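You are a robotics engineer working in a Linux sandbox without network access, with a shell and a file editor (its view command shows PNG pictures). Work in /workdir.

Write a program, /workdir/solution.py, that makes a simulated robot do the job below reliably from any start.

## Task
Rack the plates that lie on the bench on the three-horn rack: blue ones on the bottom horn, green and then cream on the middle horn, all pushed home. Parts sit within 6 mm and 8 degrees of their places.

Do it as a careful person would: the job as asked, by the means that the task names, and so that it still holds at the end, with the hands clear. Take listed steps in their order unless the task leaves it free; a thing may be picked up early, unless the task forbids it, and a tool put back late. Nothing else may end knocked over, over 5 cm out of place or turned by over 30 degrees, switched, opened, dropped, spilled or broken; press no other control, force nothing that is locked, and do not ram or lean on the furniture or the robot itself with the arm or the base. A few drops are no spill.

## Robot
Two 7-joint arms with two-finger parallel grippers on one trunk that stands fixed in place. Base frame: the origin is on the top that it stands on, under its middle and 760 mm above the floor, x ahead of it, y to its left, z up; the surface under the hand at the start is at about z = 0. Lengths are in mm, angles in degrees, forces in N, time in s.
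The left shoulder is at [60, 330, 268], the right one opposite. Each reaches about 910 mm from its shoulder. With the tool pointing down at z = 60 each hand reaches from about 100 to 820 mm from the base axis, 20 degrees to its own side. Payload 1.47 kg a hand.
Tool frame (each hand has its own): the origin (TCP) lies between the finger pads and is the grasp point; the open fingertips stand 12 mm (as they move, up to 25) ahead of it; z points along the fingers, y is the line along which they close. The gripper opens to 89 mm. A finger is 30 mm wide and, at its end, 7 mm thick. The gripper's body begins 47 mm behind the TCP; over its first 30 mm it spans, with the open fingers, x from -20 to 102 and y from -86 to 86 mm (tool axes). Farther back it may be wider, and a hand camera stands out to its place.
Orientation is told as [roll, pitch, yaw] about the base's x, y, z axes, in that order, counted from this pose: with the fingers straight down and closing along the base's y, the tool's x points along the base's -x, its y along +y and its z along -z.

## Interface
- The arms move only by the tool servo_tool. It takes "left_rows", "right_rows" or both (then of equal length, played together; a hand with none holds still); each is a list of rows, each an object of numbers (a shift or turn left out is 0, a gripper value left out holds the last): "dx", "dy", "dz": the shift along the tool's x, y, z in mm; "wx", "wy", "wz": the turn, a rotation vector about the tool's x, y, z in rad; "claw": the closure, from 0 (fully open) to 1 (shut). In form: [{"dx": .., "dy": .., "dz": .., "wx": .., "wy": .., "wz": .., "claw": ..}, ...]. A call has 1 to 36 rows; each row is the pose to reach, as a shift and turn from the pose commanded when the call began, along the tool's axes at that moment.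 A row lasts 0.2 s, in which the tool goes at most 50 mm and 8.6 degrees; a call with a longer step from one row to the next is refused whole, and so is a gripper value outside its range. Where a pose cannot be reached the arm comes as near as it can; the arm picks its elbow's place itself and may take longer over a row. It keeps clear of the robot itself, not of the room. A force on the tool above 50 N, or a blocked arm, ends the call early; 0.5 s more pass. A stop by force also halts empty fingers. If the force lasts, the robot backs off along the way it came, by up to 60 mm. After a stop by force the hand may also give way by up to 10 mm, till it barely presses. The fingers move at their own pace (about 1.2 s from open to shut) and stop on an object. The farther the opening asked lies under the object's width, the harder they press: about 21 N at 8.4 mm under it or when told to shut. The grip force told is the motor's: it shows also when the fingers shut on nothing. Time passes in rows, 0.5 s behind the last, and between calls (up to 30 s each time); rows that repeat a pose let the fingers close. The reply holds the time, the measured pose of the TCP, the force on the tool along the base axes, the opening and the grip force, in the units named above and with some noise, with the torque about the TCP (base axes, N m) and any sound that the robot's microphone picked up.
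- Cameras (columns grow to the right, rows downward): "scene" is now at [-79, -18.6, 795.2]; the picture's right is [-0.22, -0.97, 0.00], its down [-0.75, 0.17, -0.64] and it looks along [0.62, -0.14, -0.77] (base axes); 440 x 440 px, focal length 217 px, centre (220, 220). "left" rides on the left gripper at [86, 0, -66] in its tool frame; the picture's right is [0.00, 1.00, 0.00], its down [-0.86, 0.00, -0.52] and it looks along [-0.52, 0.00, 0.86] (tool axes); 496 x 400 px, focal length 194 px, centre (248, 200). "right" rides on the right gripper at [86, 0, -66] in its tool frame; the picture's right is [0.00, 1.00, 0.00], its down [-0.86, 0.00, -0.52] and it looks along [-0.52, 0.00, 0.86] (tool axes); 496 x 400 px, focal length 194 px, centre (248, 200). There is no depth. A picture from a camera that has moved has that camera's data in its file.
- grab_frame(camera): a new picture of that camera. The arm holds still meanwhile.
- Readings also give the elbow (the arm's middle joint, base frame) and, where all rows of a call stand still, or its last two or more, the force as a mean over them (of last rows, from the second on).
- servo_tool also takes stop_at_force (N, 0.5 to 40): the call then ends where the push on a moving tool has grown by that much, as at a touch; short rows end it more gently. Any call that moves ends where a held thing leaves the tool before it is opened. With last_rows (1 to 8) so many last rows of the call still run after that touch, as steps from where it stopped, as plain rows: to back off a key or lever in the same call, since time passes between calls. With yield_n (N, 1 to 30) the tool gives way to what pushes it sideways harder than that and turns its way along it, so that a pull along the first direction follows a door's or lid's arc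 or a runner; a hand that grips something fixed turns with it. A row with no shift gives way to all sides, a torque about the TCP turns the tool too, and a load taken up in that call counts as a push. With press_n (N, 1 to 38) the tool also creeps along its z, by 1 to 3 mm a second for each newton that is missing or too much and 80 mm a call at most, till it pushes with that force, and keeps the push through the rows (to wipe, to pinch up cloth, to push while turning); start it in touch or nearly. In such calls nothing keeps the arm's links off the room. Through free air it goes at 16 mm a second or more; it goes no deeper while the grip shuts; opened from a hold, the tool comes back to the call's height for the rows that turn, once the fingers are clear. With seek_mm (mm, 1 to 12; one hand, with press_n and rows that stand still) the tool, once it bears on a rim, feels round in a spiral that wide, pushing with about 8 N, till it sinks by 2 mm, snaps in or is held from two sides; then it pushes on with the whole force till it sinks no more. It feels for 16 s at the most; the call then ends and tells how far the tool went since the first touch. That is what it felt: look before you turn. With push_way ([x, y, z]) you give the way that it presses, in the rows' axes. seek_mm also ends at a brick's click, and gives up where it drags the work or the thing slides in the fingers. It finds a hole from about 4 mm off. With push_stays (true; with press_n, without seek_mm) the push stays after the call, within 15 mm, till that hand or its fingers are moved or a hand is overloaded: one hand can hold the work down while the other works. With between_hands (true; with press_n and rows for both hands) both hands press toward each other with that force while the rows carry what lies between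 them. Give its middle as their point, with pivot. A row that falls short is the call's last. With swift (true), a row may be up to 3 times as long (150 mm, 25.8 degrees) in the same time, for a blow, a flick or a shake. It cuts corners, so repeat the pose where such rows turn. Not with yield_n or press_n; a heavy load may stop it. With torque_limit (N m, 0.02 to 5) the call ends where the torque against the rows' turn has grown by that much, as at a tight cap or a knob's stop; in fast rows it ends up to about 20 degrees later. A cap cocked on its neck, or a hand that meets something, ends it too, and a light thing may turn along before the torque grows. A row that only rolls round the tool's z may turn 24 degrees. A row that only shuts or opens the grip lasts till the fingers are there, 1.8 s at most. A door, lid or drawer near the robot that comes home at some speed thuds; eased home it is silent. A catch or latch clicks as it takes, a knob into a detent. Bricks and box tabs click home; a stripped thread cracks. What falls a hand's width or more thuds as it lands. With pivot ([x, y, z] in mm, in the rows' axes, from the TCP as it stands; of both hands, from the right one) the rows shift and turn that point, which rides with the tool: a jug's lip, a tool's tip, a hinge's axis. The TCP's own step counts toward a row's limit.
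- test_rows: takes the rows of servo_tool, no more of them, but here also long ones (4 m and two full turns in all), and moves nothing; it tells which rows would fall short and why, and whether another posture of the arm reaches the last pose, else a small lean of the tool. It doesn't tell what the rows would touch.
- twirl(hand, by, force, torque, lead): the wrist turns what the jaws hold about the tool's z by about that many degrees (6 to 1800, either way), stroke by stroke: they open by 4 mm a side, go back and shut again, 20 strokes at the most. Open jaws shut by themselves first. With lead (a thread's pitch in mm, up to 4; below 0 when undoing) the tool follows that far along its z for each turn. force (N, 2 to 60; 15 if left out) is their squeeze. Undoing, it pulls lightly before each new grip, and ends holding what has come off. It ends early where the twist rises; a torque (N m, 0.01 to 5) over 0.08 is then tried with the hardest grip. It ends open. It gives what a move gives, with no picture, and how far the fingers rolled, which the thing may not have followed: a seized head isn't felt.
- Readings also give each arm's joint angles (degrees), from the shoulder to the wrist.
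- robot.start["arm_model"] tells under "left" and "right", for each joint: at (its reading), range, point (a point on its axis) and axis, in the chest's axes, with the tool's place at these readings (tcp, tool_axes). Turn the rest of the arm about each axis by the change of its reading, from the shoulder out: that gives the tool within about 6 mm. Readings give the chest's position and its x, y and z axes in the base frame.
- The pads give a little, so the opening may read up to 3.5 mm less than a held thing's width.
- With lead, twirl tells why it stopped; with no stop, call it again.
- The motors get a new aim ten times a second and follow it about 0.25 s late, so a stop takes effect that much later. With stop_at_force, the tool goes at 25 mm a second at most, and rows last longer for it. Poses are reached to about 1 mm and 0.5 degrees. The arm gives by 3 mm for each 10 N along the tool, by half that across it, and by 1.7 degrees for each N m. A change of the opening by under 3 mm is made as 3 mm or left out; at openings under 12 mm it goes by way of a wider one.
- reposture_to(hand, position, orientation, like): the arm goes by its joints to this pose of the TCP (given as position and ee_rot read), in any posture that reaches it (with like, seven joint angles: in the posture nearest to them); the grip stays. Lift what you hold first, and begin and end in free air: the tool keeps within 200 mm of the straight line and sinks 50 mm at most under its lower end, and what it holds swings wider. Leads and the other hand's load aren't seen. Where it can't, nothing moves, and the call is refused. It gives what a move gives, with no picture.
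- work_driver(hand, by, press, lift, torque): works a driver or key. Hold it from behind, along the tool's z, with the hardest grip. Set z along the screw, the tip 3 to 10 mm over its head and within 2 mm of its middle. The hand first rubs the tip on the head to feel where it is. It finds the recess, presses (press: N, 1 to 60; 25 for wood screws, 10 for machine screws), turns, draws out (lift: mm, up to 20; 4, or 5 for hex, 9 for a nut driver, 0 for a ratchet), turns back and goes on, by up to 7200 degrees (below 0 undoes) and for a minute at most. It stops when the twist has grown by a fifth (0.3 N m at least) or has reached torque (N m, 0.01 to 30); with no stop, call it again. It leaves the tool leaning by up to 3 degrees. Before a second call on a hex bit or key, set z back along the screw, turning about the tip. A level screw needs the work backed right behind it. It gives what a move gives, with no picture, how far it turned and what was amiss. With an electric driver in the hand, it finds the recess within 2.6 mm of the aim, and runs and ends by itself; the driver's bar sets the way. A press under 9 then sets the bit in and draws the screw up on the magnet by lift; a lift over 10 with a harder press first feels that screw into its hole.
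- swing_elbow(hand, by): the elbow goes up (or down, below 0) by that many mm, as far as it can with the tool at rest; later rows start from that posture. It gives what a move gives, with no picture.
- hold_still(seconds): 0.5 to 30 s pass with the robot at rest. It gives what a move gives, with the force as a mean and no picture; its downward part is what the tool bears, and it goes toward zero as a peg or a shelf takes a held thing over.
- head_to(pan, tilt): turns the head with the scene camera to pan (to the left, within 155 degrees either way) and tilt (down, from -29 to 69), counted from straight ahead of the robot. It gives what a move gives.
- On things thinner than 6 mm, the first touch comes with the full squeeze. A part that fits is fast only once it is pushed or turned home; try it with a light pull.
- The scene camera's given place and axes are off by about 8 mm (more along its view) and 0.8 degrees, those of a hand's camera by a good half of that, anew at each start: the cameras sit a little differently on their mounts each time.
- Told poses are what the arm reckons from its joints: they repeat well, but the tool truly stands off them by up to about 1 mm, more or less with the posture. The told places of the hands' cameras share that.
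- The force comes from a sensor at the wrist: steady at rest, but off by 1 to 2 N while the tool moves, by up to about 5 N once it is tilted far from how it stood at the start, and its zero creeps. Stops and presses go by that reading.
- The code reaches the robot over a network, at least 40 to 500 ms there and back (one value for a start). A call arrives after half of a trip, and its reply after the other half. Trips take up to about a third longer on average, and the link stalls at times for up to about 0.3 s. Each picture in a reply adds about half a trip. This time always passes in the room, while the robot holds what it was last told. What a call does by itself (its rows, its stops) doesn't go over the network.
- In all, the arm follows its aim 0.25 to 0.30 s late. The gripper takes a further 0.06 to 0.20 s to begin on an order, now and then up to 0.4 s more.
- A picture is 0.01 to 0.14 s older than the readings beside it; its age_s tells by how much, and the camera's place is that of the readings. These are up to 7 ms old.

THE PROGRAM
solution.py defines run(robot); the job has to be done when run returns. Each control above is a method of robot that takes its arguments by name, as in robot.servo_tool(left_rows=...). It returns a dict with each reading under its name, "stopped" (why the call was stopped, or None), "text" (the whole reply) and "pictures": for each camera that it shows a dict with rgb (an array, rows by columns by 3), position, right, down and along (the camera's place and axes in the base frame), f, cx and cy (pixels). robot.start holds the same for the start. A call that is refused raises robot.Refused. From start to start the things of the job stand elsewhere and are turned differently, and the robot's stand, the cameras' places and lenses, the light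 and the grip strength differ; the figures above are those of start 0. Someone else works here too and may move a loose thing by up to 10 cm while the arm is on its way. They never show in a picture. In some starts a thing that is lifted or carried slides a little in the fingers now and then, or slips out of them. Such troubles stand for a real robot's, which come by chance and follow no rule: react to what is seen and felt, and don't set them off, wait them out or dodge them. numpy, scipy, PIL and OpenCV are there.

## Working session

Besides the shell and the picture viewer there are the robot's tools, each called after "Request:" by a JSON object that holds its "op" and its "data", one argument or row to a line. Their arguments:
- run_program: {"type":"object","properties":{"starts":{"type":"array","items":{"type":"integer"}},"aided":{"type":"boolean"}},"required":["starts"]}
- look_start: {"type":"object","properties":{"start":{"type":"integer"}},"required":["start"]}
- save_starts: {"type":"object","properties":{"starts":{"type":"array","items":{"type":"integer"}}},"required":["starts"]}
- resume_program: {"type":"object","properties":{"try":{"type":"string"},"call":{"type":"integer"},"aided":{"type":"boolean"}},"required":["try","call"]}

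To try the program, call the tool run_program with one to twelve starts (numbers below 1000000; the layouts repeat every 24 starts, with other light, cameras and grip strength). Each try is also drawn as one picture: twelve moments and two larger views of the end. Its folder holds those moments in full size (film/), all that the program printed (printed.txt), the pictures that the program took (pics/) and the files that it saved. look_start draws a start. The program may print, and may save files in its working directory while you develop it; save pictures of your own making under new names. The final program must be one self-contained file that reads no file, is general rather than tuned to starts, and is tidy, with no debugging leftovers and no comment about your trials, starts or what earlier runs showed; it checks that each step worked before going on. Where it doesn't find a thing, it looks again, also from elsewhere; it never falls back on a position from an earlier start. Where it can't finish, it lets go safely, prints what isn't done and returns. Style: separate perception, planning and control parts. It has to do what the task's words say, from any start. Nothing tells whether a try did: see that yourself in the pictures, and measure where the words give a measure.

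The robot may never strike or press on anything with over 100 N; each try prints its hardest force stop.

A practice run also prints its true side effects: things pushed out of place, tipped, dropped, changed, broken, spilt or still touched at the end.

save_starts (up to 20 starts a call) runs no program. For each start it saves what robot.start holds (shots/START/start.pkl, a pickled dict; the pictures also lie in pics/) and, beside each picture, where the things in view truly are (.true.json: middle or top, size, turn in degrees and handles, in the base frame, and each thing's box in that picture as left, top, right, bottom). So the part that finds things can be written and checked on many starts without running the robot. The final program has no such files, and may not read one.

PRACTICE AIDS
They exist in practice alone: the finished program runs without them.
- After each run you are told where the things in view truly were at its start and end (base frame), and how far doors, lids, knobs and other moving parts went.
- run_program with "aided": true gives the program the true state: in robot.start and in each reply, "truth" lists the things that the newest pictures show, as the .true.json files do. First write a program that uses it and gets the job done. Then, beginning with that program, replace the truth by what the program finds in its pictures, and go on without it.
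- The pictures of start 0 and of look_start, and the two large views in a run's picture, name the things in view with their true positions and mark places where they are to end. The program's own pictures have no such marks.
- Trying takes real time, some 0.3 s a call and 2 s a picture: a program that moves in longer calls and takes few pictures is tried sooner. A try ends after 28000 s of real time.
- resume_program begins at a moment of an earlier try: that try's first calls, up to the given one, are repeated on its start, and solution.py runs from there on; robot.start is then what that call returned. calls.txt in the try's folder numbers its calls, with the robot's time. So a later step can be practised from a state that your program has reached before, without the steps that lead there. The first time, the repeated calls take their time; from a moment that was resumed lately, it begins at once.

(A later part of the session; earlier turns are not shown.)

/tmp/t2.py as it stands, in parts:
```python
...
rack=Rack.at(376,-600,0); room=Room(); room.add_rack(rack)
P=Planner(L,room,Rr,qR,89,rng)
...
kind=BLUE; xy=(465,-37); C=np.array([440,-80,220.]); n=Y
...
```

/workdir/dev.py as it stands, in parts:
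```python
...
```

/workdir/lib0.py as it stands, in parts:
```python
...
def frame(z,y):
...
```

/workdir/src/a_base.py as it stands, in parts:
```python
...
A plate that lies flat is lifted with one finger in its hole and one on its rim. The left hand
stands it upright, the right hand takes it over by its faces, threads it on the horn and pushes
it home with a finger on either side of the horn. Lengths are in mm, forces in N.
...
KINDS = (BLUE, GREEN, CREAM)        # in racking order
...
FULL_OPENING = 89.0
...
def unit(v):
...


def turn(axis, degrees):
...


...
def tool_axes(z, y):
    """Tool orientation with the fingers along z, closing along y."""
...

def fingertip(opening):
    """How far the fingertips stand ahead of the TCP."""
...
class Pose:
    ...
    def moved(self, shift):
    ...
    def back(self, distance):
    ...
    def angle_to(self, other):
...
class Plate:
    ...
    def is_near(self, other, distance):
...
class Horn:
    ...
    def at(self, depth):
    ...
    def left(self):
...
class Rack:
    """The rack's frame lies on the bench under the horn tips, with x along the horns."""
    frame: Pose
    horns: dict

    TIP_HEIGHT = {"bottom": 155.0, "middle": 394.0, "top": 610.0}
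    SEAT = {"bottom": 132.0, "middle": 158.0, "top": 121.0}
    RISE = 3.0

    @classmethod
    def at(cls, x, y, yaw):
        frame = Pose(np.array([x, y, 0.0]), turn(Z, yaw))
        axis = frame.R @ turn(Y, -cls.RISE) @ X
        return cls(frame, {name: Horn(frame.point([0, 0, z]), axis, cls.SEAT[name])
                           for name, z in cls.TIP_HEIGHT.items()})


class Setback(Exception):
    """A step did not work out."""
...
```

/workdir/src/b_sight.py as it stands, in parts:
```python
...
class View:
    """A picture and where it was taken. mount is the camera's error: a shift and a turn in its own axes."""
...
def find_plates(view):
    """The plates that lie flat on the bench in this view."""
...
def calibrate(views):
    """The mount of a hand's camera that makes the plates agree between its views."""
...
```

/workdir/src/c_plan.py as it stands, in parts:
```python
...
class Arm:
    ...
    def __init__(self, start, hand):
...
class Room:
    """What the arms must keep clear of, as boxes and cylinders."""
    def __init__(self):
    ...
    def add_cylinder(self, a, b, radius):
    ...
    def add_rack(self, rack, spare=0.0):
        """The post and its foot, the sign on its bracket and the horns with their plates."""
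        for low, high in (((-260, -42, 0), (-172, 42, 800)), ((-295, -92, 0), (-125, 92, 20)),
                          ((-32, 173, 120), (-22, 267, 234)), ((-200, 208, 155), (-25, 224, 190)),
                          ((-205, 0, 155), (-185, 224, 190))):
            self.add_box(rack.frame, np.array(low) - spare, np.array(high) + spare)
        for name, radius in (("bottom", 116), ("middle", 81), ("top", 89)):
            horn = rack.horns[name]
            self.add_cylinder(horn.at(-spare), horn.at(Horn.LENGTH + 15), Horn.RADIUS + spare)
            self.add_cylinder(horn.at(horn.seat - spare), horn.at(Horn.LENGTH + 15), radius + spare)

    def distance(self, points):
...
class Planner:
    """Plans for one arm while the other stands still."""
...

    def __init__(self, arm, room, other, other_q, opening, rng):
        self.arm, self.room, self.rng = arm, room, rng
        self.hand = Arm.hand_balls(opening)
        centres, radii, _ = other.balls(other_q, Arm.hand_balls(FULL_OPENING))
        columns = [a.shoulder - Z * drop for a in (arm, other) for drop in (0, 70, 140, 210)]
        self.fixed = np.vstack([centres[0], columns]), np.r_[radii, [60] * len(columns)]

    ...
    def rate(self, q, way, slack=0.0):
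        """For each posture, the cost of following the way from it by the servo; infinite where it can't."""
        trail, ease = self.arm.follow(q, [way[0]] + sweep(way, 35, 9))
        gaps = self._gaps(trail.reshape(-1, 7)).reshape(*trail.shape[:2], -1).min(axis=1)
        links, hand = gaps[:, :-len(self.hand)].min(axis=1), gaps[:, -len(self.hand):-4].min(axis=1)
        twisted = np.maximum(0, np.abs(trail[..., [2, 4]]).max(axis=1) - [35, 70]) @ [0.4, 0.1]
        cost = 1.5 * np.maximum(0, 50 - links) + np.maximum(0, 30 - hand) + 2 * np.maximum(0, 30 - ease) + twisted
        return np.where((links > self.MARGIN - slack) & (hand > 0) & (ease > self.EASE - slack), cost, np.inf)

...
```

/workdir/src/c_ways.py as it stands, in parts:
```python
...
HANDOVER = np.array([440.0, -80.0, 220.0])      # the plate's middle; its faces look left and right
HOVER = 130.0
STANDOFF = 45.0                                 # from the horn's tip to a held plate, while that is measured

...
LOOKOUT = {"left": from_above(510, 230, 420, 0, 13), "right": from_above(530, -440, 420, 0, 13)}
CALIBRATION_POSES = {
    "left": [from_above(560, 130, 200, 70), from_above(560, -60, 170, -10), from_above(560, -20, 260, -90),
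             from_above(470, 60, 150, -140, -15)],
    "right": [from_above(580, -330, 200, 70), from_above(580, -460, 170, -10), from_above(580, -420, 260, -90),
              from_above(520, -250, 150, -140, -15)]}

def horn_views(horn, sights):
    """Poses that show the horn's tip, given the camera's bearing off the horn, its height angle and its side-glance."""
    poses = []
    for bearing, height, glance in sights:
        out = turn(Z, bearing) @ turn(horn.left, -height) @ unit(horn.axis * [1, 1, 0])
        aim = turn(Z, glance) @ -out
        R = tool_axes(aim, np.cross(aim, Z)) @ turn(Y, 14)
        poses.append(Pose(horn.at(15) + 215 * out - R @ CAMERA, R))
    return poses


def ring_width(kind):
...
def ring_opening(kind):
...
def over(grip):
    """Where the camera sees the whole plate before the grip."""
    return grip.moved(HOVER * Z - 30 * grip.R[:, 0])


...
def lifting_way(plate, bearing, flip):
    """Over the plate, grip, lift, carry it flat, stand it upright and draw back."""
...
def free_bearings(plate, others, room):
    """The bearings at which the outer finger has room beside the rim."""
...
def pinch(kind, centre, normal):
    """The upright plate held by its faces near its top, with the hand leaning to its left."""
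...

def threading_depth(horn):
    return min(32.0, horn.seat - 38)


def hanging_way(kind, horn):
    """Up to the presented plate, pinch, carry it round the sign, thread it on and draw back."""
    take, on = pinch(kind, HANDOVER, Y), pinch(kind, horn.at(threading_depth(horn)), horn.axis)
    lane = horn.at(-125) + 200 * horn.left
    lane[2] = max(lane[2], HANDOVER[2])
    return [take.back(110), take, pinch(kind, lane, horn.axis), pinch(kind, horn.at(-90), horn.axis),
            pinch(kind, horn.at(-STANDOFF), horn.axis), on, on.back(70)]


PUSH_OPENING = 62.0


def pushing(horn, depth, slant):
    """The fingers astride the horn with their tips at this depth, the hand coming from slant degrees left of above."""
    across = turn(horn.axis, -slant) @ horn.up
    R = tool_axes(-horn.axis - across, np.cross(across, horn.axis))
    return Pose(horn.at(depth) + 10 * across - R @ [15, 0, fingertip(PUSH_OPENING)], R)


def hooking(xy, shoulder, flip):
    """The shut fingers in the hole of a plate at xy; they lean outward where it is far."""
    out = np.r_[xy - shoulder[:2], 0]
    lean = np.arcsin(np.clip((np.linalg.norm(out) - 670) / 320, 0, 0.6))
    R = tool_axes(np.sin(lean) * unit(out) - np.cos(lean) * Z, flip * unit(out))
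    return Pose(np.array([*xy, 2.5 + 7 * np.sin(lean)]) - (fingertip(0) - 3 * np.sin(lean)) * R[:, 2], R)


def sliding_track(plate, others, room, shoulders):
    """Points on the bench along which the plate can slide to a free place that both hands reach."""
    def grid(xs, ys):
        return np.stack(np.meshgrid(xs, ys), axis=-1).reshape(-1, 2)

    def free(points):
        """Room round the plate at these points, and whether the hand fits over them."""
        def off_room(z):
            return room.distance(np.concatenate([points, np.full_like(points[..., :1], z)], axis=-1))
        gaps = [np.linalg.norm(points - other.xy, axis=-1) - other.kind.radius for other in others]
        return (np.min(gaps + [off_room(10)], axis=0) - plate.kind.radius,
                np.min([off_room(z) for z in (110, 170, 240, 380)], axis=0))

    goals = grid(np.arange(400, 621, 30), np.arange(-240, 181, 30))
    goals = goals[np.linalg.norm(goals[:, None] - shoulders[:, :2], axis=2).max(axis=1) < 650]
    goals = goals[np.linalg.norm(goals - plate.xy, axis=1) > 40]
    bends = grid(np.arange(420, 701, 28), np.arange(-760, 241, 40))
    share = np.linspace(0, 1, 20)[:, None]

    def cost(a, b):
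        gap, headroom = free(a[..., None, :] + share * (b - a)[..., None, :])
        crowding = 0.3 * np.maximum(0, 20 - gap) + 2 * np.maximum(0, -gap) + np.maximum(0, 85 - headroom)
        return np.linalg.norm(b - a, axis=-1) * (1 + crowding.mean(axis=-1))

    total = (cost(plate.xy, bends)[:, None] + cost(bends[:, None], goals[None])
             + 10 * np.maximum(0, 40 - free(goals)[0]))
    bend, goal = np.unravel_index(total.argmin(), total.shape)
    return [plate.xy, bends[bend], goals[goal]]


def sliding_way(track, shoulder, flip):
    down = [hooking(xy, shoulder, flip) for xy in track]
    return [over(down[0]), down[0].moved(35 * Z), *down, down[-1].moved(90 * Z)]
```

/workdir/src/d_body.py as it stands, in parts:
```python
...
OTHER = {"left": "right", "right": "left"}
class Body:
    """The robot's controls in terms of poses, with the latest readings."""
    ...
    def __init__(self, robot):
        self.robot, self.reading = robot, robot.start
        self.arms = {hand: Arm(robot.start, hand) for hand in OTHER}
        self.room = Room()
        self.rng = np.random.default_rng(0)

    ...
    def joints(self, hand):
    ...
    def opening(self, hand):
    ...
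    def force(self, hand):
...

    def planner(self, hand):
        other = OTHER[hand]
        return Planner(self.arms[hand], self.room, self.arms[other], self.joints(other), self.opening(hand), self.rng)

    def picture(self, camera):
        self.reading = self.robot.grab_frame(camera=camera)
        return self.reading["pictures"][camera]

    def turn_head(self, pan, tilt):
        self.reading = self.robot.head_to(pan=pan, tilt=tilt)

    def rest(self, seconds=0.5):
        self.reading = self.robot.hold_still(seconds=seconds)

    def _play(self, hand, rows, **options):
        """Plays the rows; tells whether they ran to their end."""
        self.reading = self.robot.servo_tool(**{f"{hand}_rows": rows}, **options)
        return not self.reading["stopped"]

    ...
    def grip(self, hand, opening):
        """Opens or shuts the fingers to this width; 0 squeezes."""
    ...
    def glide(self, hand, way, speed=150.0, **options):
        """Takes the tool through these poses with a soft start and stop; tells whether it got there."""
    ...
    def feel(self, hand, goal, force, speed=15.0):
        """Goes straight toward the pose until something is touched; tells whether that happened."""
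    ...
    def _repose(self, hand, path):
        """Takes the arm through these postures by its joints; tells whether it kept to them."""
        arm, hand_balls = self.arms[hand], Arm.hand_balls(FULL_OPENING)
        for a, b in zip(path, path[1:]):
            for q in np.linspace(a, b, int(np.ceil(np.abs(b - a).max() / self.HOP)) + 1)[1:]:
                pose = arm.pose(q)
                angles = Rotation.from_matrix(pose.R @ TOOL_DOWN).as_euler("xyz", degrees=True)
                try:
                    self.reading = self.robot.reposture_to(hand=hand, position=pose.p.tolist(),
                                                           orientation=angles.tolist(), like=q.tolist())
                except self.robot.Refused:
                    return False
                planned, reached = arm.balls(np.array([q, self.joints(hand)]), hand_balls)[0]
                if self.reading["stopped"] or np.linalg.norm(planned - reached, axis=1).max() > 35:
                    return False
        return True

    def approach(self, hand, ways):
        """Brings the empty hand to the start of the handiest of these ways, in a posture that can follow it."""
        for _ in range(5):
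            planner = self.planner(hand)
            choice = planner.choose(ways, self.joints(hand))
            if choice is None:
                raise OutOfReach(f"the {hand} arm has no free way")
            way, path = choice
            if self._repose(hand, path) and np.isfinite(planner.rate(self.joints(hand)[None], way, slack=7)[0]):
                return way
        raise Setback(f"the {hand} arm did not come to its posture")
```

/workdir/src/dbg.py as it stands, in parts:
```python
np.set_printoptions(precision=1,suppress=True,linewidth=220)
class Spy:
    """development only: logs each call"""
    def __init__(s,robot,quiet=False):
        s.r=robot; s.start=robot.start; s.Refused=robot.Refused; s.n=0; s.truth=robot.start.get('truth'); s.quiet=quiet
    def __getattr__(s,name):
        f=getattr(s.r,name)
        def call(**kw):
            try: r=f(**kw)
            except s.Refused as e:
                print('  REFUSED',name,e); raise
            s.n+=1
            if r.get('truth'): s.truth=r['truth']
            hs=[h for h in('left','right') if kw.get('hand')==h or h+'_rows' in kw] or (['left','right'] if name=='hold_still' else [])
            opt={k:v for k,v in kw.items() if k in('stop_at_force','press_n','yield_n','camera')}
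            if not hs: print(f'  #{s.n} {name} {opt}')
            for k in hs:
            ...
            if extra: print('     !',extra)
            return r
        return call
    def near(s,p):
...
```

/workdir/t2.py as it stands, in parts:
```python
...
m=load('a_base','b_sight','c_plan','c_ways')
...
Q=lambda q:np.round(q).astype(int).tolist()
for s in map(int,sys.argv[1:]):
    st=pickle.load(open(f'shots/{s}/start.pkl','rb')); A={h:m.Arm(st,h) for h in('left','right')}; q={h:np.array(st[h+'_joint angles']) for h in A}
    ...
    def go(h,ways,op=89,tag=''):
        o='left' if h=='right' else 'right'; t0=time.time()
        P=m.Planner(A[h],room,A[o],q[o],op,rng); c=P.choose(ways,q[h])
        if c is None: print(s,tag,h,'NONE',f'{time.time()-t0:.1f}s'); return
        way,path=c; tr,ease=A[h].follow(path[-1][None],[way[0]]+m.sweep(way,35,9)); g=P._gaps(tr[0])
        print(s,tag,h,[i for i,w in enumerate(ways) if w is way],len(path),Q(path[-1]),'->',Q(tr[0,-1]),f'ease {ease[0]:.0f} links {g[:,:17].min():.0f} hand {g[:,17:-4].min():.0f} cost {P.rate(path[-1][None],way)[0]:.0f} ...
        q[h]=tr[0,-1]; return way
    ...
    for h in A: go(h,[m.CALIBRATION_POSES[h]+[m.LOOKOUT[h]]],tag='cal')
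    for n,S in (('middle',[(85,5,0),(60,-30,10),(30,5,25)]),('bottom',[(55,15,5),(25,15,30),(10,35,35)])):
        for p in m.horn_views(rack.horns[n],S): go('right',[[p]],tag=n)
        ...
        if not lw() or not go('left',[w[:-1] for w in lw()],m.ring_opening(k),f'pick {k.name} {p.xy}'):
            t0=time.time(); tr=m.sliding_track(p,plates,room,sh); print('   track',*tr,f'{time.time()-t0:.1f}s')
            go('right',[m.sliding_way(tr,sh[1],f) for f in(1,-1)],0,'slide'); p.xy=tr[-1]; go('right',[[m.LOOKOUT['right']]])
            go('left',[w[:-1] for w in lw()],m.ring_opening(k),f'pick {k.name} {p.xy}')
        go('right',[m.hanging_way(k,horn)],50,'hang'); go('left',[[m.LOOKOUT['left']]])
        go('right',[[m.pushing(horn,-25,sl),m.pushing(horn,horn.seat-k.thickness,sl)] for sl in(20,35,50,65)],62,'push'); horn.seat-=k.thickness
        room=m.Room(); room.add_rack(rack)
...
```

```bash
cd /workdir && python3 - <<'E'
s=open('src/c_ways.py').read()
s=s.replace("R = tool_axes(aim, np.cross(aim, Z)) @ turn(Y, 14)","R = tool_axes(aim, np.cross(Z, aim)) @ turn(Y, 14)")
s=s.replace("np.arange(400, 621, 30), np.arange(-240, 181, 30)","np.arange(460, 621, 30), np.arange(-190, 181, 30)")
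s=s.replace("axis=2).max(axis=1) < 650]","axis=2).max(axis=1) < 665]")
old=s[s.index("def threading_depth"):s.index("def hooking")]
new='''def threading_depth(horn):
    return min(32.0, horn.seat - 38)


def hanging_way(kind, horn):
    """Up to the presented plate, pinch, carry it round the sign, thread it on and draw back."""
    take, on = pinch(kind, HANDOVER, Y), pinch(kind, horn.at(threading_depth(horn)), horn.axis)
    lane = horn.at(-125) + 200 * horn.left
    lane[2] = max(lane[2], HANDOVER[2])
    return [take.back(110), take, pinch(kind, lane, horn.axis), pinch(kind, horn.at(-90), horn.axis),
            pinch(kind, horn.at(-STANDOFF), horn.axis), on, on.back(85)]


def pushing(kind, horn, depth):
    """The fingers astride the horn with their tips at this depth, the hand coming from its upper left."""
    across = turn(horn.axis, -PUSH_SLANT[kind.horn]) @ horn.up
    R = tool_axes(-across - 0.33 * horn.axis, np.cross(horn.axis, across))
    return Pose(horn.at(depth) + 10 * across - R @ [-15, 0, fingertip(PUSH_OPENING)], R)


def pushing_way(kind, horn):
    """Before the horn, astride its tip, and on to where the plate is home."""
    astride = pushing(kind, horn, -15)
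    return [pushing(kind, horn, -60).back(70), astride, pushing(kind, horn, horn.seat - kind.thickness)]


'''
s=s.replace(old,new)
s=s.replace("STANDOFF = 45.0 ",'''PUSH_OPENING = 62.0
PUSH_SLANT = {"bottom": 33.0, "middle": 58.0}   # clear of the sign and of the horn above
STANDOFF = 45.0 ''')
s=s.replace('''def horn_views(horn, sights):''','''HORN_SIGHTS = {"middle": [(85, 5, 0), (60, -30, 10), (30, 5, 25)], "bottom": [(55, 15, 5), (25, 15, 30), (10, 35, 35)]}


def horn_views(horn, sights):''').replace(")]}\n\n\nHORN_SIGHTS",")]}\nHORN_SIGHTS")
open('src/c_ways.py','w').write(s)

s=open('src/c_plan.py').read()
s=s.replace('''        for name, radius in (("bottom", 116), ("middle", 81), ("top", 89)):
            horn = rack.horns[name]
            self.add_cylinder(horn.at(-spare), horn.at(Horn.LENGTH + 15), Horn.RADIUS + spare)
            self.add_cylinder(horn.at(horn.seat - spare), horn.at(Horn.LENGTH + 15), radius + spare)
''','''        for name, horn in rack.horns.items():
            for depth, radius in ((0, Horn.RADIUS), (horn.seat, rack.LOAD[name][0]),
                                  (rack.SEAT[name], rack.LOAD[name][1])):
                self.add_cylinder(horn.at(depth - spare), horn.at(Horn.LENGTH + 15), radius + spare)
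''')
s=s.replace("def __init__(self, arm, room, other, other_q, opening, rng):\n        self.arm, self.room, self.rng = arm, room, rng","def __init__(self, arm, room, other, other_q, opening, rng, hand_margin):\n        self.arm, self.room, self.rng, self.hand_margin = arm, room, rng, hand_margin")
s=s.replace('''        return np.where((links > self.MARGIN - slack) & (hand > 0) & (ease > self.EASE - slack), cost, np.inf)''','''        room = np.min([links - self.MARGIN, hand - self.hand_margin, ease - self.EASE], axis=0)
        return np.where(room > -slack, cost, np.inf)''')
open('src/c_plan.py','w').write(s)
s=open('src/a_base.py').read()
s=s.replace('''    RISE = 3.0
''','''    LOAD = {"bottom": (95.0, 115.0), "middle": (80.0, 40.0), "top": (88.0, 88.0)}     # radii before and behind that
    RISE = 3.0
''')
open('src/a_base.py','w').write(s)
s=open('src/d_body.py').read()
s=s.replace('''    def planner(self, hand):
        other = OTHER[hand]
        return Planner(self.arms[hand], self.room, self.arms[other], self.joints(other), self.opening(hand), self.rng)

''','')
s=s.replace("    def approach(self, hand, ways):","    def approach(self, hand, ways, hand_margin=10.0):")
s=s.replace("            planner = self.planner(hand)\n","""            planner = Planner(self.arms[hand], self.room, self.arms[OTHER[hand]], self.joints(OTHER[hand]),
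                              self.opening(hand), self.rng, hand_margin)
""")
open('src/d_body.py','w').write(s)

s=open('t2.py').read()
s=s.replace("op,rng); c=","op,rng,-10 if tag=='hang' else 10); c=")
s=s.replace("        print(s,tag,h,[i for","        if P.rate(path[-1][None],way)[0]>60 or ease[0]<20 or V: print(s,tag,h,[i for")
s=s.replace("for s in map(int,sys.argv[1:]):","V=sys.argv[1]=='v'\nfor s in map(int,sys.argv[1+V:]):")
s=s.replace("""    for n,S in (('middle',[(85,5,0),(60,-30,10),(30,5,25)]),('bottom',[(55,15,5),(25,15,30),(10,35,35)])):""","    for n,S in m.HORN_SIGHTS.items():")
s=s.replace("print('   track',*tr,f'{time.time()-t0:.1f}s')","V and print('   track',*tr,f'{time.time()-t0:.1f}s')")
s=s.replace("[m.hanging_way(k,horn)],50","[m.hanging_way(k,horn)+m.pushing_way(k,horn)+m.pushing_way(k,horn)[1::-1]],50")
s=s.replace("        go('right',[[m.pushing(horn,-25,sl),m.pushing(horn,horn.seat-k.thickness,sl)] for sl in(20,35,50,65)],62,'push'); horn.seat","        horn.seat")
open('t2.py','w').write(s)
E
python3 t2.py v 0 | grep -v -E "pick|  (left|right) \[" | cut -c1-150
```

```text
0 look left [0] 2 [33, -13, -16, 102, -7, 78, 18] -> [33, -13, -16, 102, -7, 78, 18] ease 55 links 53 hand 220 cost 0 0.0s
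0 look right [0] 2 [-50, -9, 31, 98, 9, 78, -19] -> [-50, -9, 31, 98, 9, 78, -19] ease 49 links 78 hand 153 cost 0 0.0s
0 cal left [0] 2 [52, 17, -34, 103, 10, 63, 85] -> [24, -12, -8, 102, -5, 78, 16] ease 40 links 50 hand 146 cost 0 0.3s
0 cal right [0] 2 [-30, 13, 33, 108, -8, 61, -64] -> [-14, -8, 0, 98, 3, 78, -15] ease 40 links 86 hand 67 cost 0 0.2s
0 middle right [0] 2 [-8, -27, 19, 126, -60, 99, -77] -> [-8, -27, 19, 126, -60, 99, -77] ease 55 links 119 hand 117 cost 0 0.0s
0 middle right [0] 2 [3, 14, 13, 118, -80, 129, -48] -> [3, 14, 13, 118, -80, 129, -48] ease 49 links 116 hand 88 cost 1 0.0s
0 middle right [0] 2 [-7, 22, 8, 72, -68, 122, -72] -> [-7, 22, 8, 72, -68, 122, -72] ease 45 links 120 hand 133 cost 0 0.0s
0 bottom right [0] 2 [-6, 8, 7, 117, -50, 96, -45] -> [-6, 8, 7, 117, -50, 96, -45] ease 64 links 121 hand 45 cost 0 0.0s
0 bottom right [0] 2 [-11, 23, 3, 96, -53, 97, -51] -> [-11, 23, 3, 96, -53, 97, -51] ease 59 links 114 hand 127 cost 0 0.0s
0 bottom right [0] 2 [-22, 16, 1, 94, -37, 90, -60] -> [-22, 16, 1, 94, -37, 90, -60] ease 55 links 66 hand 56 cost 0 0.0s
0 hang right [0] 2 [31, -43, 20, 143, -26, 49, -118] -> [-38, 6, 27, 113, -38, 77, 9] ease 25 links 48 hand 3 cost 40 0.3s
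0 hang right [0] 2 [39, -41, 14, 143, -33, 52, -113] -> [-20, 6, 8, 113, -36, 76, 8] ease 26 links 50 hand 3 cost 35 0.3s
   track [ 475. -482.] [ 476 -440] [ 460 -190] 2.0s
0 slide right [1] 2 [43, 0, -60, 129, 0, 51, 94] -> [65, 1, -46, 136, 1, 43, 89] ease 31 links 16 hand 44 cost 62 0.2s
0 hang right [0] 2 [44, -40, 11, 142, -35, 54, -111] -> [-14, 5, 1, 113, -36, 75, 8] ease 26 links 50 hand 3 cost 35 0.3s
0 hang right [0] 2 [37, -41, 15, 145, -32, 50, -113] -> [-28, 3, 32, 94, -56, 106, 11] ease 34 links 40 hand 11 cost 34 0.3s
0 hang right [0] 2 [37, -41, 16, 145, -31, 49, -114] -> [-30, 3, 34, 94, -56, 106, 11] ease 34 links 40 hand 11 cost 34 0.3s
   track [ 705. -191.] [ 560 -200] [ 490 -160] 2.0s
0 slide right [0] 2 [-3, 44, 21, 67, -15, 71, -85] -> [-11, 9, 33, 128, -7, 45, -85] ease 35 links 109 hand 43 cost 0 0.2s
0 hang right [0] 2 [39, -41, 14, 145, -33, 50, -112] -> [-24, 3, 28, 94, -56, 106, 11] ease 34 links 40 hand 12 cost 33 0.3s
   track [ 682. -543.] [ 532 -480] [ 460 -190] 2.0s
0 slide right [0] 2 [2, 48, -40, 68, 30, 74, -107] -> [64, 1, -45, 136, 1, 43, -91] ease 35 links 39 hand 43 cost 21 0.2s
0 hang right [0] 2 [56, -39, 1, 143, -44, 57, -104] -> [2, 3, 0, 94, -55, 105, 10] ease 35 links 40 hand 14 cost 31 0.3s
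0 hang right [0] 2 [42, -40, 11, 145, -36, 50, -110] -> [-18, 3, 21, 94, -56, 106, 10] ease 34 links 41 hand 6 cost 38 0.3s
   track [ 680. -360.] [ 644 -320] [ 490 -160] 2.0s
0 slide right [0] 2 [-15, 34, 13, 83, -8, 64, -88] -> [-5, 8, 27, 128, -5, 45, -86] ease 45 links 102 hand 44 cost 0 0.2s
0 hang right [0] 2 [38, -41, 15, 145, -33, 49, -112] -> [-27, 3, 31, 94, -56, 106, 11] ease 33 links 41 hand 3 cost 41 0.3s
   track [ 468. -677.] [ 476 -520] [ 460 -190] 1.9s
0 slide right NONE 0.1s
0 hang right [0] 2 [38, -41, 15, 145, -33, 49, -112] -> [-26, 3, 30, 94, -56, 106, 11] ease 34 links 41 hand 3 cost 41 0.3s
   track [ 676. -754.] [ 616 -600] [ 460 -190] 1.9s
0 slide right [1] 2 [-13, 56, -37, 57, 33, 62, 79] -> [54, 1, -35, 136, 1, 43, 89] ease 29 links 27 hand 33 cost 38 0.2s
0 hang right [0] 2 [45, -40, 9, 145, -38, 52, -108] -> [-11, 3, 14, 94, -56, 106, 10] ease 34 links 49 hand 3 cost 28 0.3s
```

```bash
cd /workdir && python3 - <<'E'
s=open('src/c_ways.py').read()
old=s[s.index("def hooking"):s.index("def sliding_track")]
s=s.replace(old,'')
old=s[s.index("def sliding_way"):]
new='''def sliding_way(track, shoulder, rack, shy, flip):
    """Over the plate, the shut fingers down into its hole, along the track and up again.

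    The wrist leans toward the shoulder where the plate is far, and by shy away from the horns."""
    def lean(xy):
        inward = shoulder - [*xy, shoulder[2]]
        far = np.clip((np.linalg.norm(inward) - 670) / 320, 0.02, 0.55)
        near_horns = np.clip((380 - np.linalg.norm(xy - rack.frame.p[:2])) / 150, 0, 1)
        return far * unit(inward) + shy * near_horns * rack.frame.R @ [0.6, 0.8, 0]

    def hook(xy):
        R = tool_axes(-lean(xy) - np.sqrt(max(0.6, 1 - lean(xy) @ lean(xy))) * Z, flip * unit(lean(track[0])))
        return Pose(np.array([*xy, 2.5 + np.abs(R[2, :2]) @ [15, 7]]) - fingertip(0) * R[:, 2], R)

    down = [hook(xy) for a, b in zip(track, track[1:]) for xy in np.linspace(a, b, 3, endpoint=False)]
    down.append(hook(track[-1]))
    return [over(down[0]), *down, down[-1].moved(90 * Z)]


'''
s=s.replace(old,new)
s=s.replace("+ np.maximum(0, 85 - headroom)","+ np.maximum(0, 12 - 0.1 * headroom)")
s=s.replace('''    return grip.moved(HOVER * Z - 30 * grip.R[:, 0])''','''    return grip.back(HOVER).moved(-30 * grip.R[:, 0])''')
open('src/c_ways.py','w').write(s)
s=open('t2.py').read()
s=s.replace("[m.sliding_way(tr,sh[1],f) for f in(1,-1)]","[m.sliding_way(tr,sh[1],rack,shy,f) for f in(1,-1) for shy in (0,.25,.5)]")
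open('t2.py','w').write(s)
E
python3 t2.py v 0 | grep -E "slide|track" | cut -c1-150; (python3 t2.py 1 2 3 4 5 6 7 8 > /tmp/a.txt & python3 t2.py 10 12 16 20 22 23 21 15 > /tmp/b.txt; wait; cat /tmp/a.txt /tmp/b.txt | cut -c1-150)
```

```text
   track [ 475. -482.] [ 476 -320] [ 460 -190] 1.9s
0 slide right [5] 2 [14, 14, -13, 116, -22, 70, 47] -> [17, 0, 3, 137, 0, 42, 54] ease 40 links 51 hand 17 cost 13 0.5s
   track [ 705. -191.] [ 560 -200] [ 490 -160] 1.9s
0 slide right [5] 2 [-5, 42, 22, 71, -16, 68, -84] -> [-10, 8, 32, 129, -6, 44, -76] ease 37 links 104 hand 43 cost 0 0.4s
   track [ 682. -543.] [ 532 -480] [ 460 -190] 1.9s
0 slide right [4] 2 [5, 39, -28, 78, 12, 68, 4] -> [50, 0, -30, 137, 0, 42, 46] ease 40 links 52 hand 34 cost 0 0.4s
   track [ 680. -360.] [ 644 -320] [ 490 -160] 1.8s
0 slide right [3] 2 [-22, 33, 21, 86, -13, 63, -85] -> [-10, 8, 32, 129, -6, 44, -61] ease 46 links 85 hand 43 cost 0 0.5s
   track [ 468. -677.] [ 504 -640] [ 460 -190] 1.9s
0 slide right [5] 2 [-1, 19, -21, 112, -26, 60, 28] -> [18, 0, 1, 137, 0, 42, 54] ease 41 links 55 hand 17 cost 13 0.5s
   track [ 676. -754.] [ 616 -600] [ 460 -190] 2.0s
0 slide right [4] 2 [-13, 44, -32, 76, 22, 52, -85] -> [60, 0, -40, 137, 0, 42, -20] ease 34 links 29 hand 30 cost 34 0.5s
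5 hang right [0] 2 [34, -42, 18, 143, -28, 50, -117] -> [-38, -4, 24, 124, -35, 72, 6] ease 17 links 52 hand 3 cost 52 0.3s
5 hang right [0] 2 [51, -39, 5, 142, -40, 57, -107] -> [-9, -4, -5, 124, -37, 74, 8] ease 19 links 51 hand 3 cost 50 0.3s
5 hang right [0] 2 [54, -39, 4, 142, -42, 57, -106] -> [-6, -4, -8, 124, -37, 74, 8] ease 19 links 51 hand 3 cost 49 0.3s
8 hang right [0] 2 [35, -42, 16, 143, -29, 51, -116] -> [-35, -4, 21, 124, -35, 73, 7] ease 17 links 51 hand 3 cost 52 0.3s
8 hang right [0] 2 [50, -40, 6, 142, -40, 56, -108] -> [-10, -4, -4, 124, -36, 73, 8] ease 19 links 51 hand 3 cost 50 0.3s
8 hang right [0] 2 [56, -39, 2, 141, -43, 58, -105] -> [-2, -4, -11, 124, -37, 74, 8] ease 19 links 50 hand 3 cost 49 0.3s
10 pick cream [719. -13.] left [1] 2 [39, 57, -23, 45, 19, 80, 83] -> [23, 22, -1, 132, 111, 81, -66] ease 19 links 50 hand 40 cost 27 0.2s
16 hang right [0] 2 [34, -42, 18, 143, -28, 50, -117] -> [-38, -4, 24, 124, -35, 72, 6] ease 17 links 52 hand 3 cost 52 0.3s
16 hang right [0] 2 [51, -40, 5, 142, -40, 56, -107] -> [-9, -4, -5, 124, -37, 74, 8] ease 19 links 51 hand 3 cost 50 0.3s
16 hang right [0] 2 [60, -39, -1, 141, -45, 60, -104] -> [2, -4, -15, 124, -37, 74, 8] ease 19 links 50 hand 3 cost 49 0.3s
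21 pick cream [716. -17.] left [1] 2 [37, 56, -16, 46, 13, 79, 86] -> [14, 23, 9, 132, 109, 77, -67] ease 19 links 49 hand 40 cost 27 0.2s
```

```bash
cd /workdir && cat > src/e_job.py <<'E'
# ======================================================================================
# Control: the job
# ======================================================================================


class Job:
    """Racks the plates one by one, and keeps what is known about the scene."""

    def __init__(self, robot):
        self.body = Body(robot)
        self.mounts = {camera: np.zeros(6) for camera in ("left", "right", "scene")}
        self.rack = None
        self.plates = []
        self.racked = {kind: 0 for kind in KINDS}

    # ---- looking

    def view(self, camera):
        return View(self.body.picture(camera), self.mounts[camera], on_hand=camera != "scene")

    def set_rack(self, rack, spare=0.0):
        self.rack, self.body.room = rack, Room()
        self.body.room.add_rack(rack, spare)

    def park(self, hand):
        now = self.body.pose(hand)
        if np.linalg.norm(now.p - LOOKOUT[hand].p) > 10 or now.angle_to(LOOKOUT[hand]) > 5:
            self.body.approach(hand, [[LOOKOUT[hand]]])

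    def views_from(self, hand, poses):
        views = []
        for pose in poses:
            self.body.approach(hand, [[pose]])
            self.body.rest()
            views.append(self.view(hand))
        return views

    def prepare(self):
        self.find_rack()
        for hand in OTHER:
            self.park(hand)
        for hand in OTHER:
            self.mounts[hand] = calibrate(self.views_from(hand, CALIBRATION_POSES[hand] + [LOOKOUT[hand]]))
        self.measure_rack()

    def survey(self):
        for hand in OTHER:
            self.park(hand)
        self.plates = []
        for hand in OTHER:
            self.plates += [plate for plate in find_plates(self.view(hand))
                            if not any(plate.is_near(known, 40) for known in self.plates)]

    def offset_of(self, plate, hand):
        """Looks from close by how far the plate lies from where it was thought to be."""
        same = [seen for seen in find_plates(self.view(hand)) if seen.is_near(plate, 20)]
        if not same:
            raise Setback(f"the {plate.kind.name} plate is not where it was")
        return same[0].centre - plate.centre

    # ---- the steps for one plate

    def check_grip(self, hand, width, what):
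        if not -4.5 < self.body.opening(hand) - width < 3.0:
            raise Setback(f"the {hand} hand does not hold the plate {what}")

    def carry(self, hand, way, speed, width):
        arrived = self.body.glide(hand, way, speed)
        self.check_grip(hand, width, "any more")
        if not arrived:
            raise Setback(f"the {hand} hand was stopped on its way")

    def slide_nearer(self, plate, others):
        """Slides the plate by its hole to where the left hand can lift it."""
        body, arms = self.body, self.body.arms
        hand = min(OTHER, key=lambda name: np.linalg.norm(arms[name].shoulder[:2] - plate.xy))
        track = sliding_track(plate, others, body.room, np.array([arm.shoulder for arm in arms.values()]))
        body.grip(hand, 0)
        way = body.approach(hand, [sliding_way(track, arms[hand].shoulder, self.rack, shy, flip)
                                   for shy in (0, 0.25, 0.45) for flip in (1, -1)])
        hook = way[1].moved(self.offset_of(plate, hand))
        body.glide(hand, [hook.moved(32 * Z)])
        if body.feel(hand, hook, 5):
            raise Setback("the fingers missed the hole")
        if not body.glide(hand, way[2:-1], 90):
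            raise Setback("the plate does not slide")
        body.glide(hand, way[-1:], 100)
        body.grip(hand, FULL_OPENING)

    def present(self, plate, others):
        """The left hand lifts the plate and stands it upright; returns its way back."""
        body, kind, shoulder = self.body, plate.kind, self.body.arms["left"].shoulder
        ways = [lifting_way(plate, bearing, flip)
                for bearing in free_bearings(plate, others, body.room) for flip in (1, -1)]
        ways = [way for way in ways if np.linalg.norm((way[1].p - shoulder)[:2]) < 690]
        _, grip, lifted, flat, upright, away = body.approach("left", ways)
        body.grip("left", ring_opening(kind))
        offset = self.offset_of(plate, "left")
        body.glide("left", [grip.moved(offset + 32 * Z)])
        if body.feel("left", grip.moved(offset), 5):
            raise Setback("a finger came down on something")
        body.grip("left", 0)
        self.check_grip("left", ring_width(kind), "by its ring")
        self.carry("left", [lifted.moved(offset)], 80, ring_width(kind))
        self.carry("left", [flat], 150, ring_width(kind))
        self.carry("left", [upright], 120, ring_width(kind))
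        return away

    def take_over(self, kind, way, away):
        """The right hand pinches the presented plate and the left lets go."""
        body = self.body
        body.grip("right", 50)
        body.approach("right", [way], hand_margin=-10)
        self.check_grip("left", ring_width(kind), "any more")
        body.glide("right", [way[1].back(80)])
        if body.feel("right", way[1], 6, 25):
            raise Setback("the right hand met the plate")
        body.grip("right", 0)
        self.check_grip("right", kind.thickness, "by its faces")
        body.grip("left", ring_opening(kind) + 4)
        body.glide("left", [away], 70)

    def thread(self, kind, horn):
        """Threads the pinched plate on the horn."""
        body = self.body
        R = pinch(kind, horn.tip, horn.axis).R
        for attempt in range(4):
            held = self.plate_in_hand(kind)
            body.glide("right", [Pose(horn.at(-kind.thickness / 2 - 12) - R @ held, R)], 50)
            held = self.plate_in_hand(kind)
            body.glide("right", [Pose(horn.at(-kind.thickness / 2 - 6) - R @ held, R)], 30)
            if not body.feel("right", Pose(horn.at(threading_depth(horn)) - R @ held, R), 8, 12):
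                return
            self.check_grip("right", kind.thickness, "any more")
            body.glide("right", [Pose(horn.at(-STANDOFF) - R @ held, R)], 50)
        raise Setback("the plate does not go on the horn")

    def push_home(self, kind, horn):
        body = self.body
        before, astride, home = pushing_way(kind, horn)
        body.grip("right", PUSH_OPENING)
        body.glide("right", [before, astride])
        body.feel("right", home.moved(12 * horn.axis), 24, 25)
        body.feel("right", home.moved(-10 * horn.axis), 16, 7)
        short = (body.pose("right").p - home.p) @ horn.axis
        self.note_push(kind, horn, short)
        body.glide("right", [astride, before], 120)
        horn.seat -= kind.thickness

    def rack_plate(self, plate):
        body, kind, horn = self.body, plate.kind, self.rack.horns[plate.kind.horn]
        others = [other for other in self.plates if other is not plate]
        try:
            away = self.present(plate, others)
        except OutOfReach:
            self.slide_nearer(plate, others)
            return
        way = hanging_way(kind, horn)
        self.take_over(kind, way + pushing_way(kind, horn), away)
        self.carry("right", way[2:5], 130, kind.thickness)
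        self.thread(kind, horn)
        body.grip("right", kind.thickness + 16)
        body.glide("right", [body.pose("right").back(85)], 80)
        self.push_home(kind, horn)
        self.racked[kind] += 1
        self.set_rack(self.rack)

    def work(self):
        self.prepare()
        shoulder = self.body.arms["left"].shoulder
        while True:
            self.survey()
            if not self.plates:
                return
            self.rack_plate(min(self.plates, key=lambda plate: (KINDS.index(plate.kind),
                                                                np.linalg.norm(plate.xy - shoulder[:2]))))


E
cat > src/x_aided.py <<'E'
import pickle
class AJob(Job):
    def __init__(s,robot):
        super().__init__(robot); s.r=robot; s.log=[]
    def view(s,camera):
        v=super().view(camera); s.tag=getattr(s,'tag','')
        s.log.append(dict(n=s.r.n,cam=camera,tag=s.tag,truth=s.r.truth,mount=s.mounts[camera].copy(),pose={h:(s.body.pose(h).p,s.body.pose(h).R) for h in OTHER}))
        pickle.dump(s.log,open('log.pkl','wb')); return v
    def find_rack(s):
        T=s.r.truth; rx=np.mean([t['centre'][0] for t in T if t['name'].startswith('two')]); rx=376+50*round((rx-466)/50)
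        s.tag='head'
        for pan,tilt in((-60,25),(-75,40)): s.body.turn_head(pan,tilt); s.view('scene')
        Y_=[t['centre'][0] for t in s.r.truth if t['name'].startswith('five')]
        if Y_: rx=Y_[0]+143
        s.set_rack(Rack.at(rx,-600,0),10); s.tag='cal'
    def measure_rack(s):
        print('@@ mounts',s.mounts['left'].round(2).tolist(),s.mounts['right'].round(2).tolist())
        s.tag='rack'
        for name,S in HORN_SIGHTS.items(): s.views_from('right',horn_views(s.rack.horns[name],S))
        s.set_rack(s.rack); s.tag='work'
    def true_plate(s,p): return min((t for t in s.r.truth if 'plate' in t['name']),key=lambda t:np.linalg.norm(np.array(t['centre'])-p))
    def offset_of(s,plate,hand):
        o=super().offset_of(plate,hand); t=s.true_plate(plate.centre); print('@@ hover',hand,plate.kind.name,plate.xy,'offset',o[:2],'err',(plate.centre+o-t['centre'])[:2]); return o
    def plate_in_hand(s,kind):
        s.tag='band '+kind.name; s.body.rest(); s.view('right'); s.tag='work'; P=s.body.pose('right'); t=s.true_plate(P.p); held=(np.array(t['centre'])-P.p)@P.R
        n=pinch(kind,np.zeros(3),X); print('@@ held',kind.name,held,'slip',(held-(-n.p)@n.R)@n.R.T,'tilt',t['tilt'],'yaw',t['yaw']); return held
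    def note_push(s,kind,horn,short):
        s.tag='push'; s.view('right'); s.tag='work'; t=s.true_plate(horn.at(horn.seat-kind.thickness/2)); print('@@ push',kind.name,'short %.1f'%short,t['centre'],t['tilt'],t['yaw'],'F',s.body.force('right'))
def run(robot):
    job=AJob(Spy(robot))
    try: job.work()
    except Setback as e: print('@@ SETBACK',e)
    for i in range(12): print('.')
E
cat > build.sh <<'E'
cd /workdir; cat src/a_base.py src/b_sight.py src/c_plan.py src/c_ways.py src/d_body.py src/e_job.py src/dbg.py src/$1.py > solution.py
E
python3 - <<'E'
s=open('/workdir/src/dbg.py').read()
s=s.replace("print(","LOG(").replace("class Spy:","_F=open('calls.log','w')\ndef LOG(*a): print(*a,file=_F,flush=True)\n_print=print\ndef print(*a):\n    LOG0(*a); _print(*a)\ndef LOG0(*a): _print(*a,file=_F,flush=True)\nclass Spy:").replace("def LOG(*a): print(*a,file=_F,flush=True)","def LOG(*a): LOG0(*a)")
open('/workdir/src/dbg.py','w').write(s)
E
sh build.sh x_aided; head -12 src/dbg.py
```

```text
np.set_printoptions(precision=1,suppress=True,linewidth=220)
_F=open('calls.log','w')
def LOG(*a): LOG0(*a)
_print=print
def print(*a):
    LOG0(*a); _print(*a)
def LOG0(*a): _print(*a,file=_F,flush=True)
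class Spy:
    """development only: logs each call"""
    def __init__(s,robot,quiet=False):
        s.r=robot; s.start=robot.start; s.Refused=robot.Refused; s.n=0; s.truth=robot.start.get('truth'); s.quiet=quiet
    def __getattr__(s,name):
```

Request:
{"op": "run_program", "data": {
  "starts": [0],
  "aided": true
}}

```text
start 0: the program crashed; ended at 2 s after 2 calls; force stops 0; side effects: none; picture: runs/011_start0/film.png
truly, at the start (base frame, mm): two-kilo weight plate middle [465.0, -37.0, 10.0], turned 87.0 degrees; two-kilo weight plate middle [475.0, -482.0, 10.0], turned 87.0 degrees; two-kilo weight plate middle [460.0, -251.0, 10.0], turned 90.0 degrees; one-kilo weight plate middle [478.0, 193.0, 8.0], turned 88.0 degrees; one-kilo weight plate middle [661.0, 170.0, 8.0], turned 87.0 degrees; one-kilo weight plate middle [705.0, -191.0, 8.0], turned 94.0 degrees; one-kilo weight plate middle [682.0, -543.0, 8.0], turned 99.0 degrees; half-kilo weight plate middle [468.0, -677.0, 6.0], turned 87.0 degrees; half-kilo weight plate middle [657.0, -22.0, 6.0], turned 91.0 degrees; half-kilo weight plate middle [680.0, -360.0, 6.0], turned 90.0 degrees; half-kilo weight plate middle [676.0, -754.0, 6.0], turned 107.0 degrees; one-and-a-half-kilo weight plate middle [248.0, -600.0, 601.0], turned 95.0 degrees; one-and-a-half-kilo weight plate middle [229.0, -600.0, 600.0], turned 92.0 degrees; five-kilo weight plate middle [233.0, -600.0, 145.0], turned 92.0 degrees
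truly, at the end (base frame, mm): two-kilo weight plate middle [465.0, -37.0, 10.0], turned 87.0 degrees; two-kilo weight plate middle [475.0, -482.0, 10.0], turned 87.0 degrees; two-kilo weight plate middle [460.0, -251.0, 10.0], turned 90.0 degrees; one-kilo weight plate middle [478.0, 193.0, 8.0], turned 88.0 degrees; one-kilo weight plate middle [661.0, 170.0, 8.0], turned 87.0 degrees; one-kilo weight plate middle [705.0, -191.0, 8.0], turned 94.0 degrees; one-kilo weight plate middle [682.0, -543.0, 8.0], turned 99.0 degrees; half-kilo weight plate middle [468.0, -677.0, 6.0], turned 87.0 degrees; half-kilo weight plate middle [657.0, -22.0, 6.0], turned 91.0 degrees; half-kilo weight plate middle [680.0, -360.0, 6.0], turned 90.0 degrees; half-kilo weight plate middle [676.0, -754.0, 6.0], turned 107.0 degrees; one-and-a-half-kilo weight plate middle [248.0, -600.0, 601.0], turned 95.0 degrees; one-and-a-half-kilo weight plate middle [229.0, -600.0, 600.0], turned 92.0 degrees; five-kilo weight plate middle [233.0, -600.0, 145.0], turned 92.0 degrees
Traceback (most recent call last):
  File "solution.py", line 1118, in run
    try: job.work()
         ~~~~~~~~^^
  File "solution.py", line 1048, in work
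    self.prepare()
    ~~~~~~~~~~~~^^
  File "solution.py", line 918, in prepare
    self.find_rack()
    ~~~~~~~~~~~~~~^^
  File "solution.py", line 1099, in find_rack
    for pan,tilt in((-60,25),(-75,40)): s.body.turn_head(pan,tilt); s.view('scene')
                                                                    ~~~~~~^^^^^^^^^
  File "solution.py", line 1094, in view
    s.log.append(dict(n=s.r.n,cam=camera,tag=s.tag,truth=s.r.truth,mount=s.mounts[camera].copy(),pose={h:(s.body.pose(h).p,s.body.pose(h).R) for h in OTHER}))
                                                                                                          ~~~~~~~~~~~^^^
  File "solution.py", line 785, in pose
    R = Rotation.from_euler("xyz", self.reading[f"{hand}_ee_rot"], degrees=True).as_matrix() @ TOOL_DOWN
                                   ~~~~~~~~~~~~^^^^^^^^^^^^^^^^^^
KeyError: 'left_ee_rot'
```

```bash
cd /workdir && python3 - <<'E'
import re
s=open('src/d_body.py').read()
s=s.replace("self.robot, self.reading = robot, robot.start","self.robot, self.reading = robot, dict(robot.start)")
s=s.replace('''        self.reading = self.robot.grab_frame(camera=camera)
        return self.reading["pictures"][camera]''','''        return self.robot.grab_frame(camera=camera)["pictures"][camera]''')
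s=s.replace("self.reading = self.robot.head_to(pan=pan, tilt=tilt)","self.reading.update(self.robot.head_to(pan=pan, tilt=tilt))")
s=s.replace("self.reading = self.robot.hold_still(seconds=seconds)","self.reading.update(self.robot.hold_still(seconds=seconds))")
s=s.replace('''self.reading = self.robot.servo_tool(**{f"{hand}_rows": rows}, **options)''','''self.reading.update(self.robot.servo_tool(**{f"{hand}_rows": rows}, **options))''')
s=s.replace('''self.reading = self.robot.reposture_to(hand=hand, position=pose.p.tolist(),
                                                           orientation=angles.tolist(), like=q.tolist())''','''self.reading.update(self.robot.reposture_to(hand=hand, position=pose.p.tolist(),
                                                                orientation=angles.tolist(), like=q.tolist()))''')
open('src/d_body.py','w').write(s)
E
sh build.sh x_aided; wc -l solution.py
```

```text
1119 solution.py
```

Request:
{"op": "run_program", "data": {
  "starts": [0],
  "aided": true
}}

```text
start 0: the program ran to its end; ended at 93 s after 73 calls; force stops 0; side effects: plate yellow is still touched; picture: runs/012_start0/film.png
truly, at the start (base frame, mm): two-kilo weight plate middle [465.0, -37.0, 10.0], turned 87.0 degrees; two-kilo weight plate middle [475.0, -482.0, 10.0], turned 87.0 degrees; two-kilo weight plate middle [460.0, -251.0, 10.0], turned 90.0 degrees; one-kilo weight plate middle [478.0, 193.0, 8.0], turned 88.0 degrees; one-kilo weight plate middle [661.0, 170.0, 8.0], turned 87.0 degrees; one-kilo weight plate middle [705.0, -191.0, 8.0], turned 94.0 degrees; one-kilo weight plate middle [682.0, -543.0, 8.0], turned 99.0 degrees; half-kilo weight plate middle [468.0, -677.0, 6.0], turned 87.0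 degrees; half-kilo weight plate middle [657.0, -22.0, 6.0], turned 91.0 degrees; half-kilo weight plate middle [680.0, -360.0, 6.0], turned 90.0 degrees; half-kilo weight plate middle [676.0, -754.0, 6.0], turned 107.0 degrees; one-and-a-half-kilo weight plate middle [248.0, -600.0, 601.0], turned 95.0 degrees; one-and-a-half-kilo weight plate middle [229.0, -600.0, 600.0], turned 92.0 degrees; five-kilo weight plate middle [233.0, -600.0, 145.0], turned 92.0 degrees
truly, at the end (base frame, mm): two-kilo weight plate middle [465.0, -37.0, 10.0], turned 87.0 degrees; two-kilo weight plate middle [475.0, -482.0, 10.0], turned 87.0 degrees; two-kilo weight plate middle [460.0, -251.0, 10.0], turned 90.0 degrees; one-kilo weight plate middle [478.0, 193.0, 8.0], turned 88.0 degrees; one-kilo weight plate middle [661.0, 170.0, 8.0], turned 87.0 degrees; one-kilo weight plate middle [705.0, -191.0, 8.0], turned 94.0 degrees; one-kilo weight plate middle [682.0, -543.0, 8.0], turned 99.0 degrees; half-kilo weight plate middle [468.0, -677.0, 6.0], turned 87.0 degrees; half-kilo weight plate middle [657.0, -22.0, 6.0], turned 91.0 degrees; half-kilo weight plate middle [680.0, -360.0, 6.0], turned 90.0 degrees; half-kilo weight plate middle [676.0, -754.0, 6.0], turned 107.0 degrees; five-kilo weight plate middle [233.0, -600.0, 145.0], turned 92.0 degrees; check scale tare button middle [476.0, -825.0, 19.0], slid to -0.0 (shut 0.0, open 2.0); check scale middle [390.0, -880.0, 9.0], turned 90.0 degrees; one-and-a-half-kilo weight plate middle [249.0, -601.0, 601.0], turned 98.0 degrees; one-and-a-half-kilo weight plate middle [231.0, -600.0, 600.0], turned 94.0 degrees
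truly, parts that move: check scale tare button slides from 0 (shut) to 2 (open) mm: -0 at the start, -0 to -0 on the way, -0 at the end
@@ mounts [4.53, -0.87, 0.23, 0.19, 0.01, 0.11] [1.58, 2.28, 2.5, -0.05, 0.19, -0.71]
@@ SETBACK the right arm did not come to its posture
.
.
.
.
.
.
.
.
.
.
.
.
```

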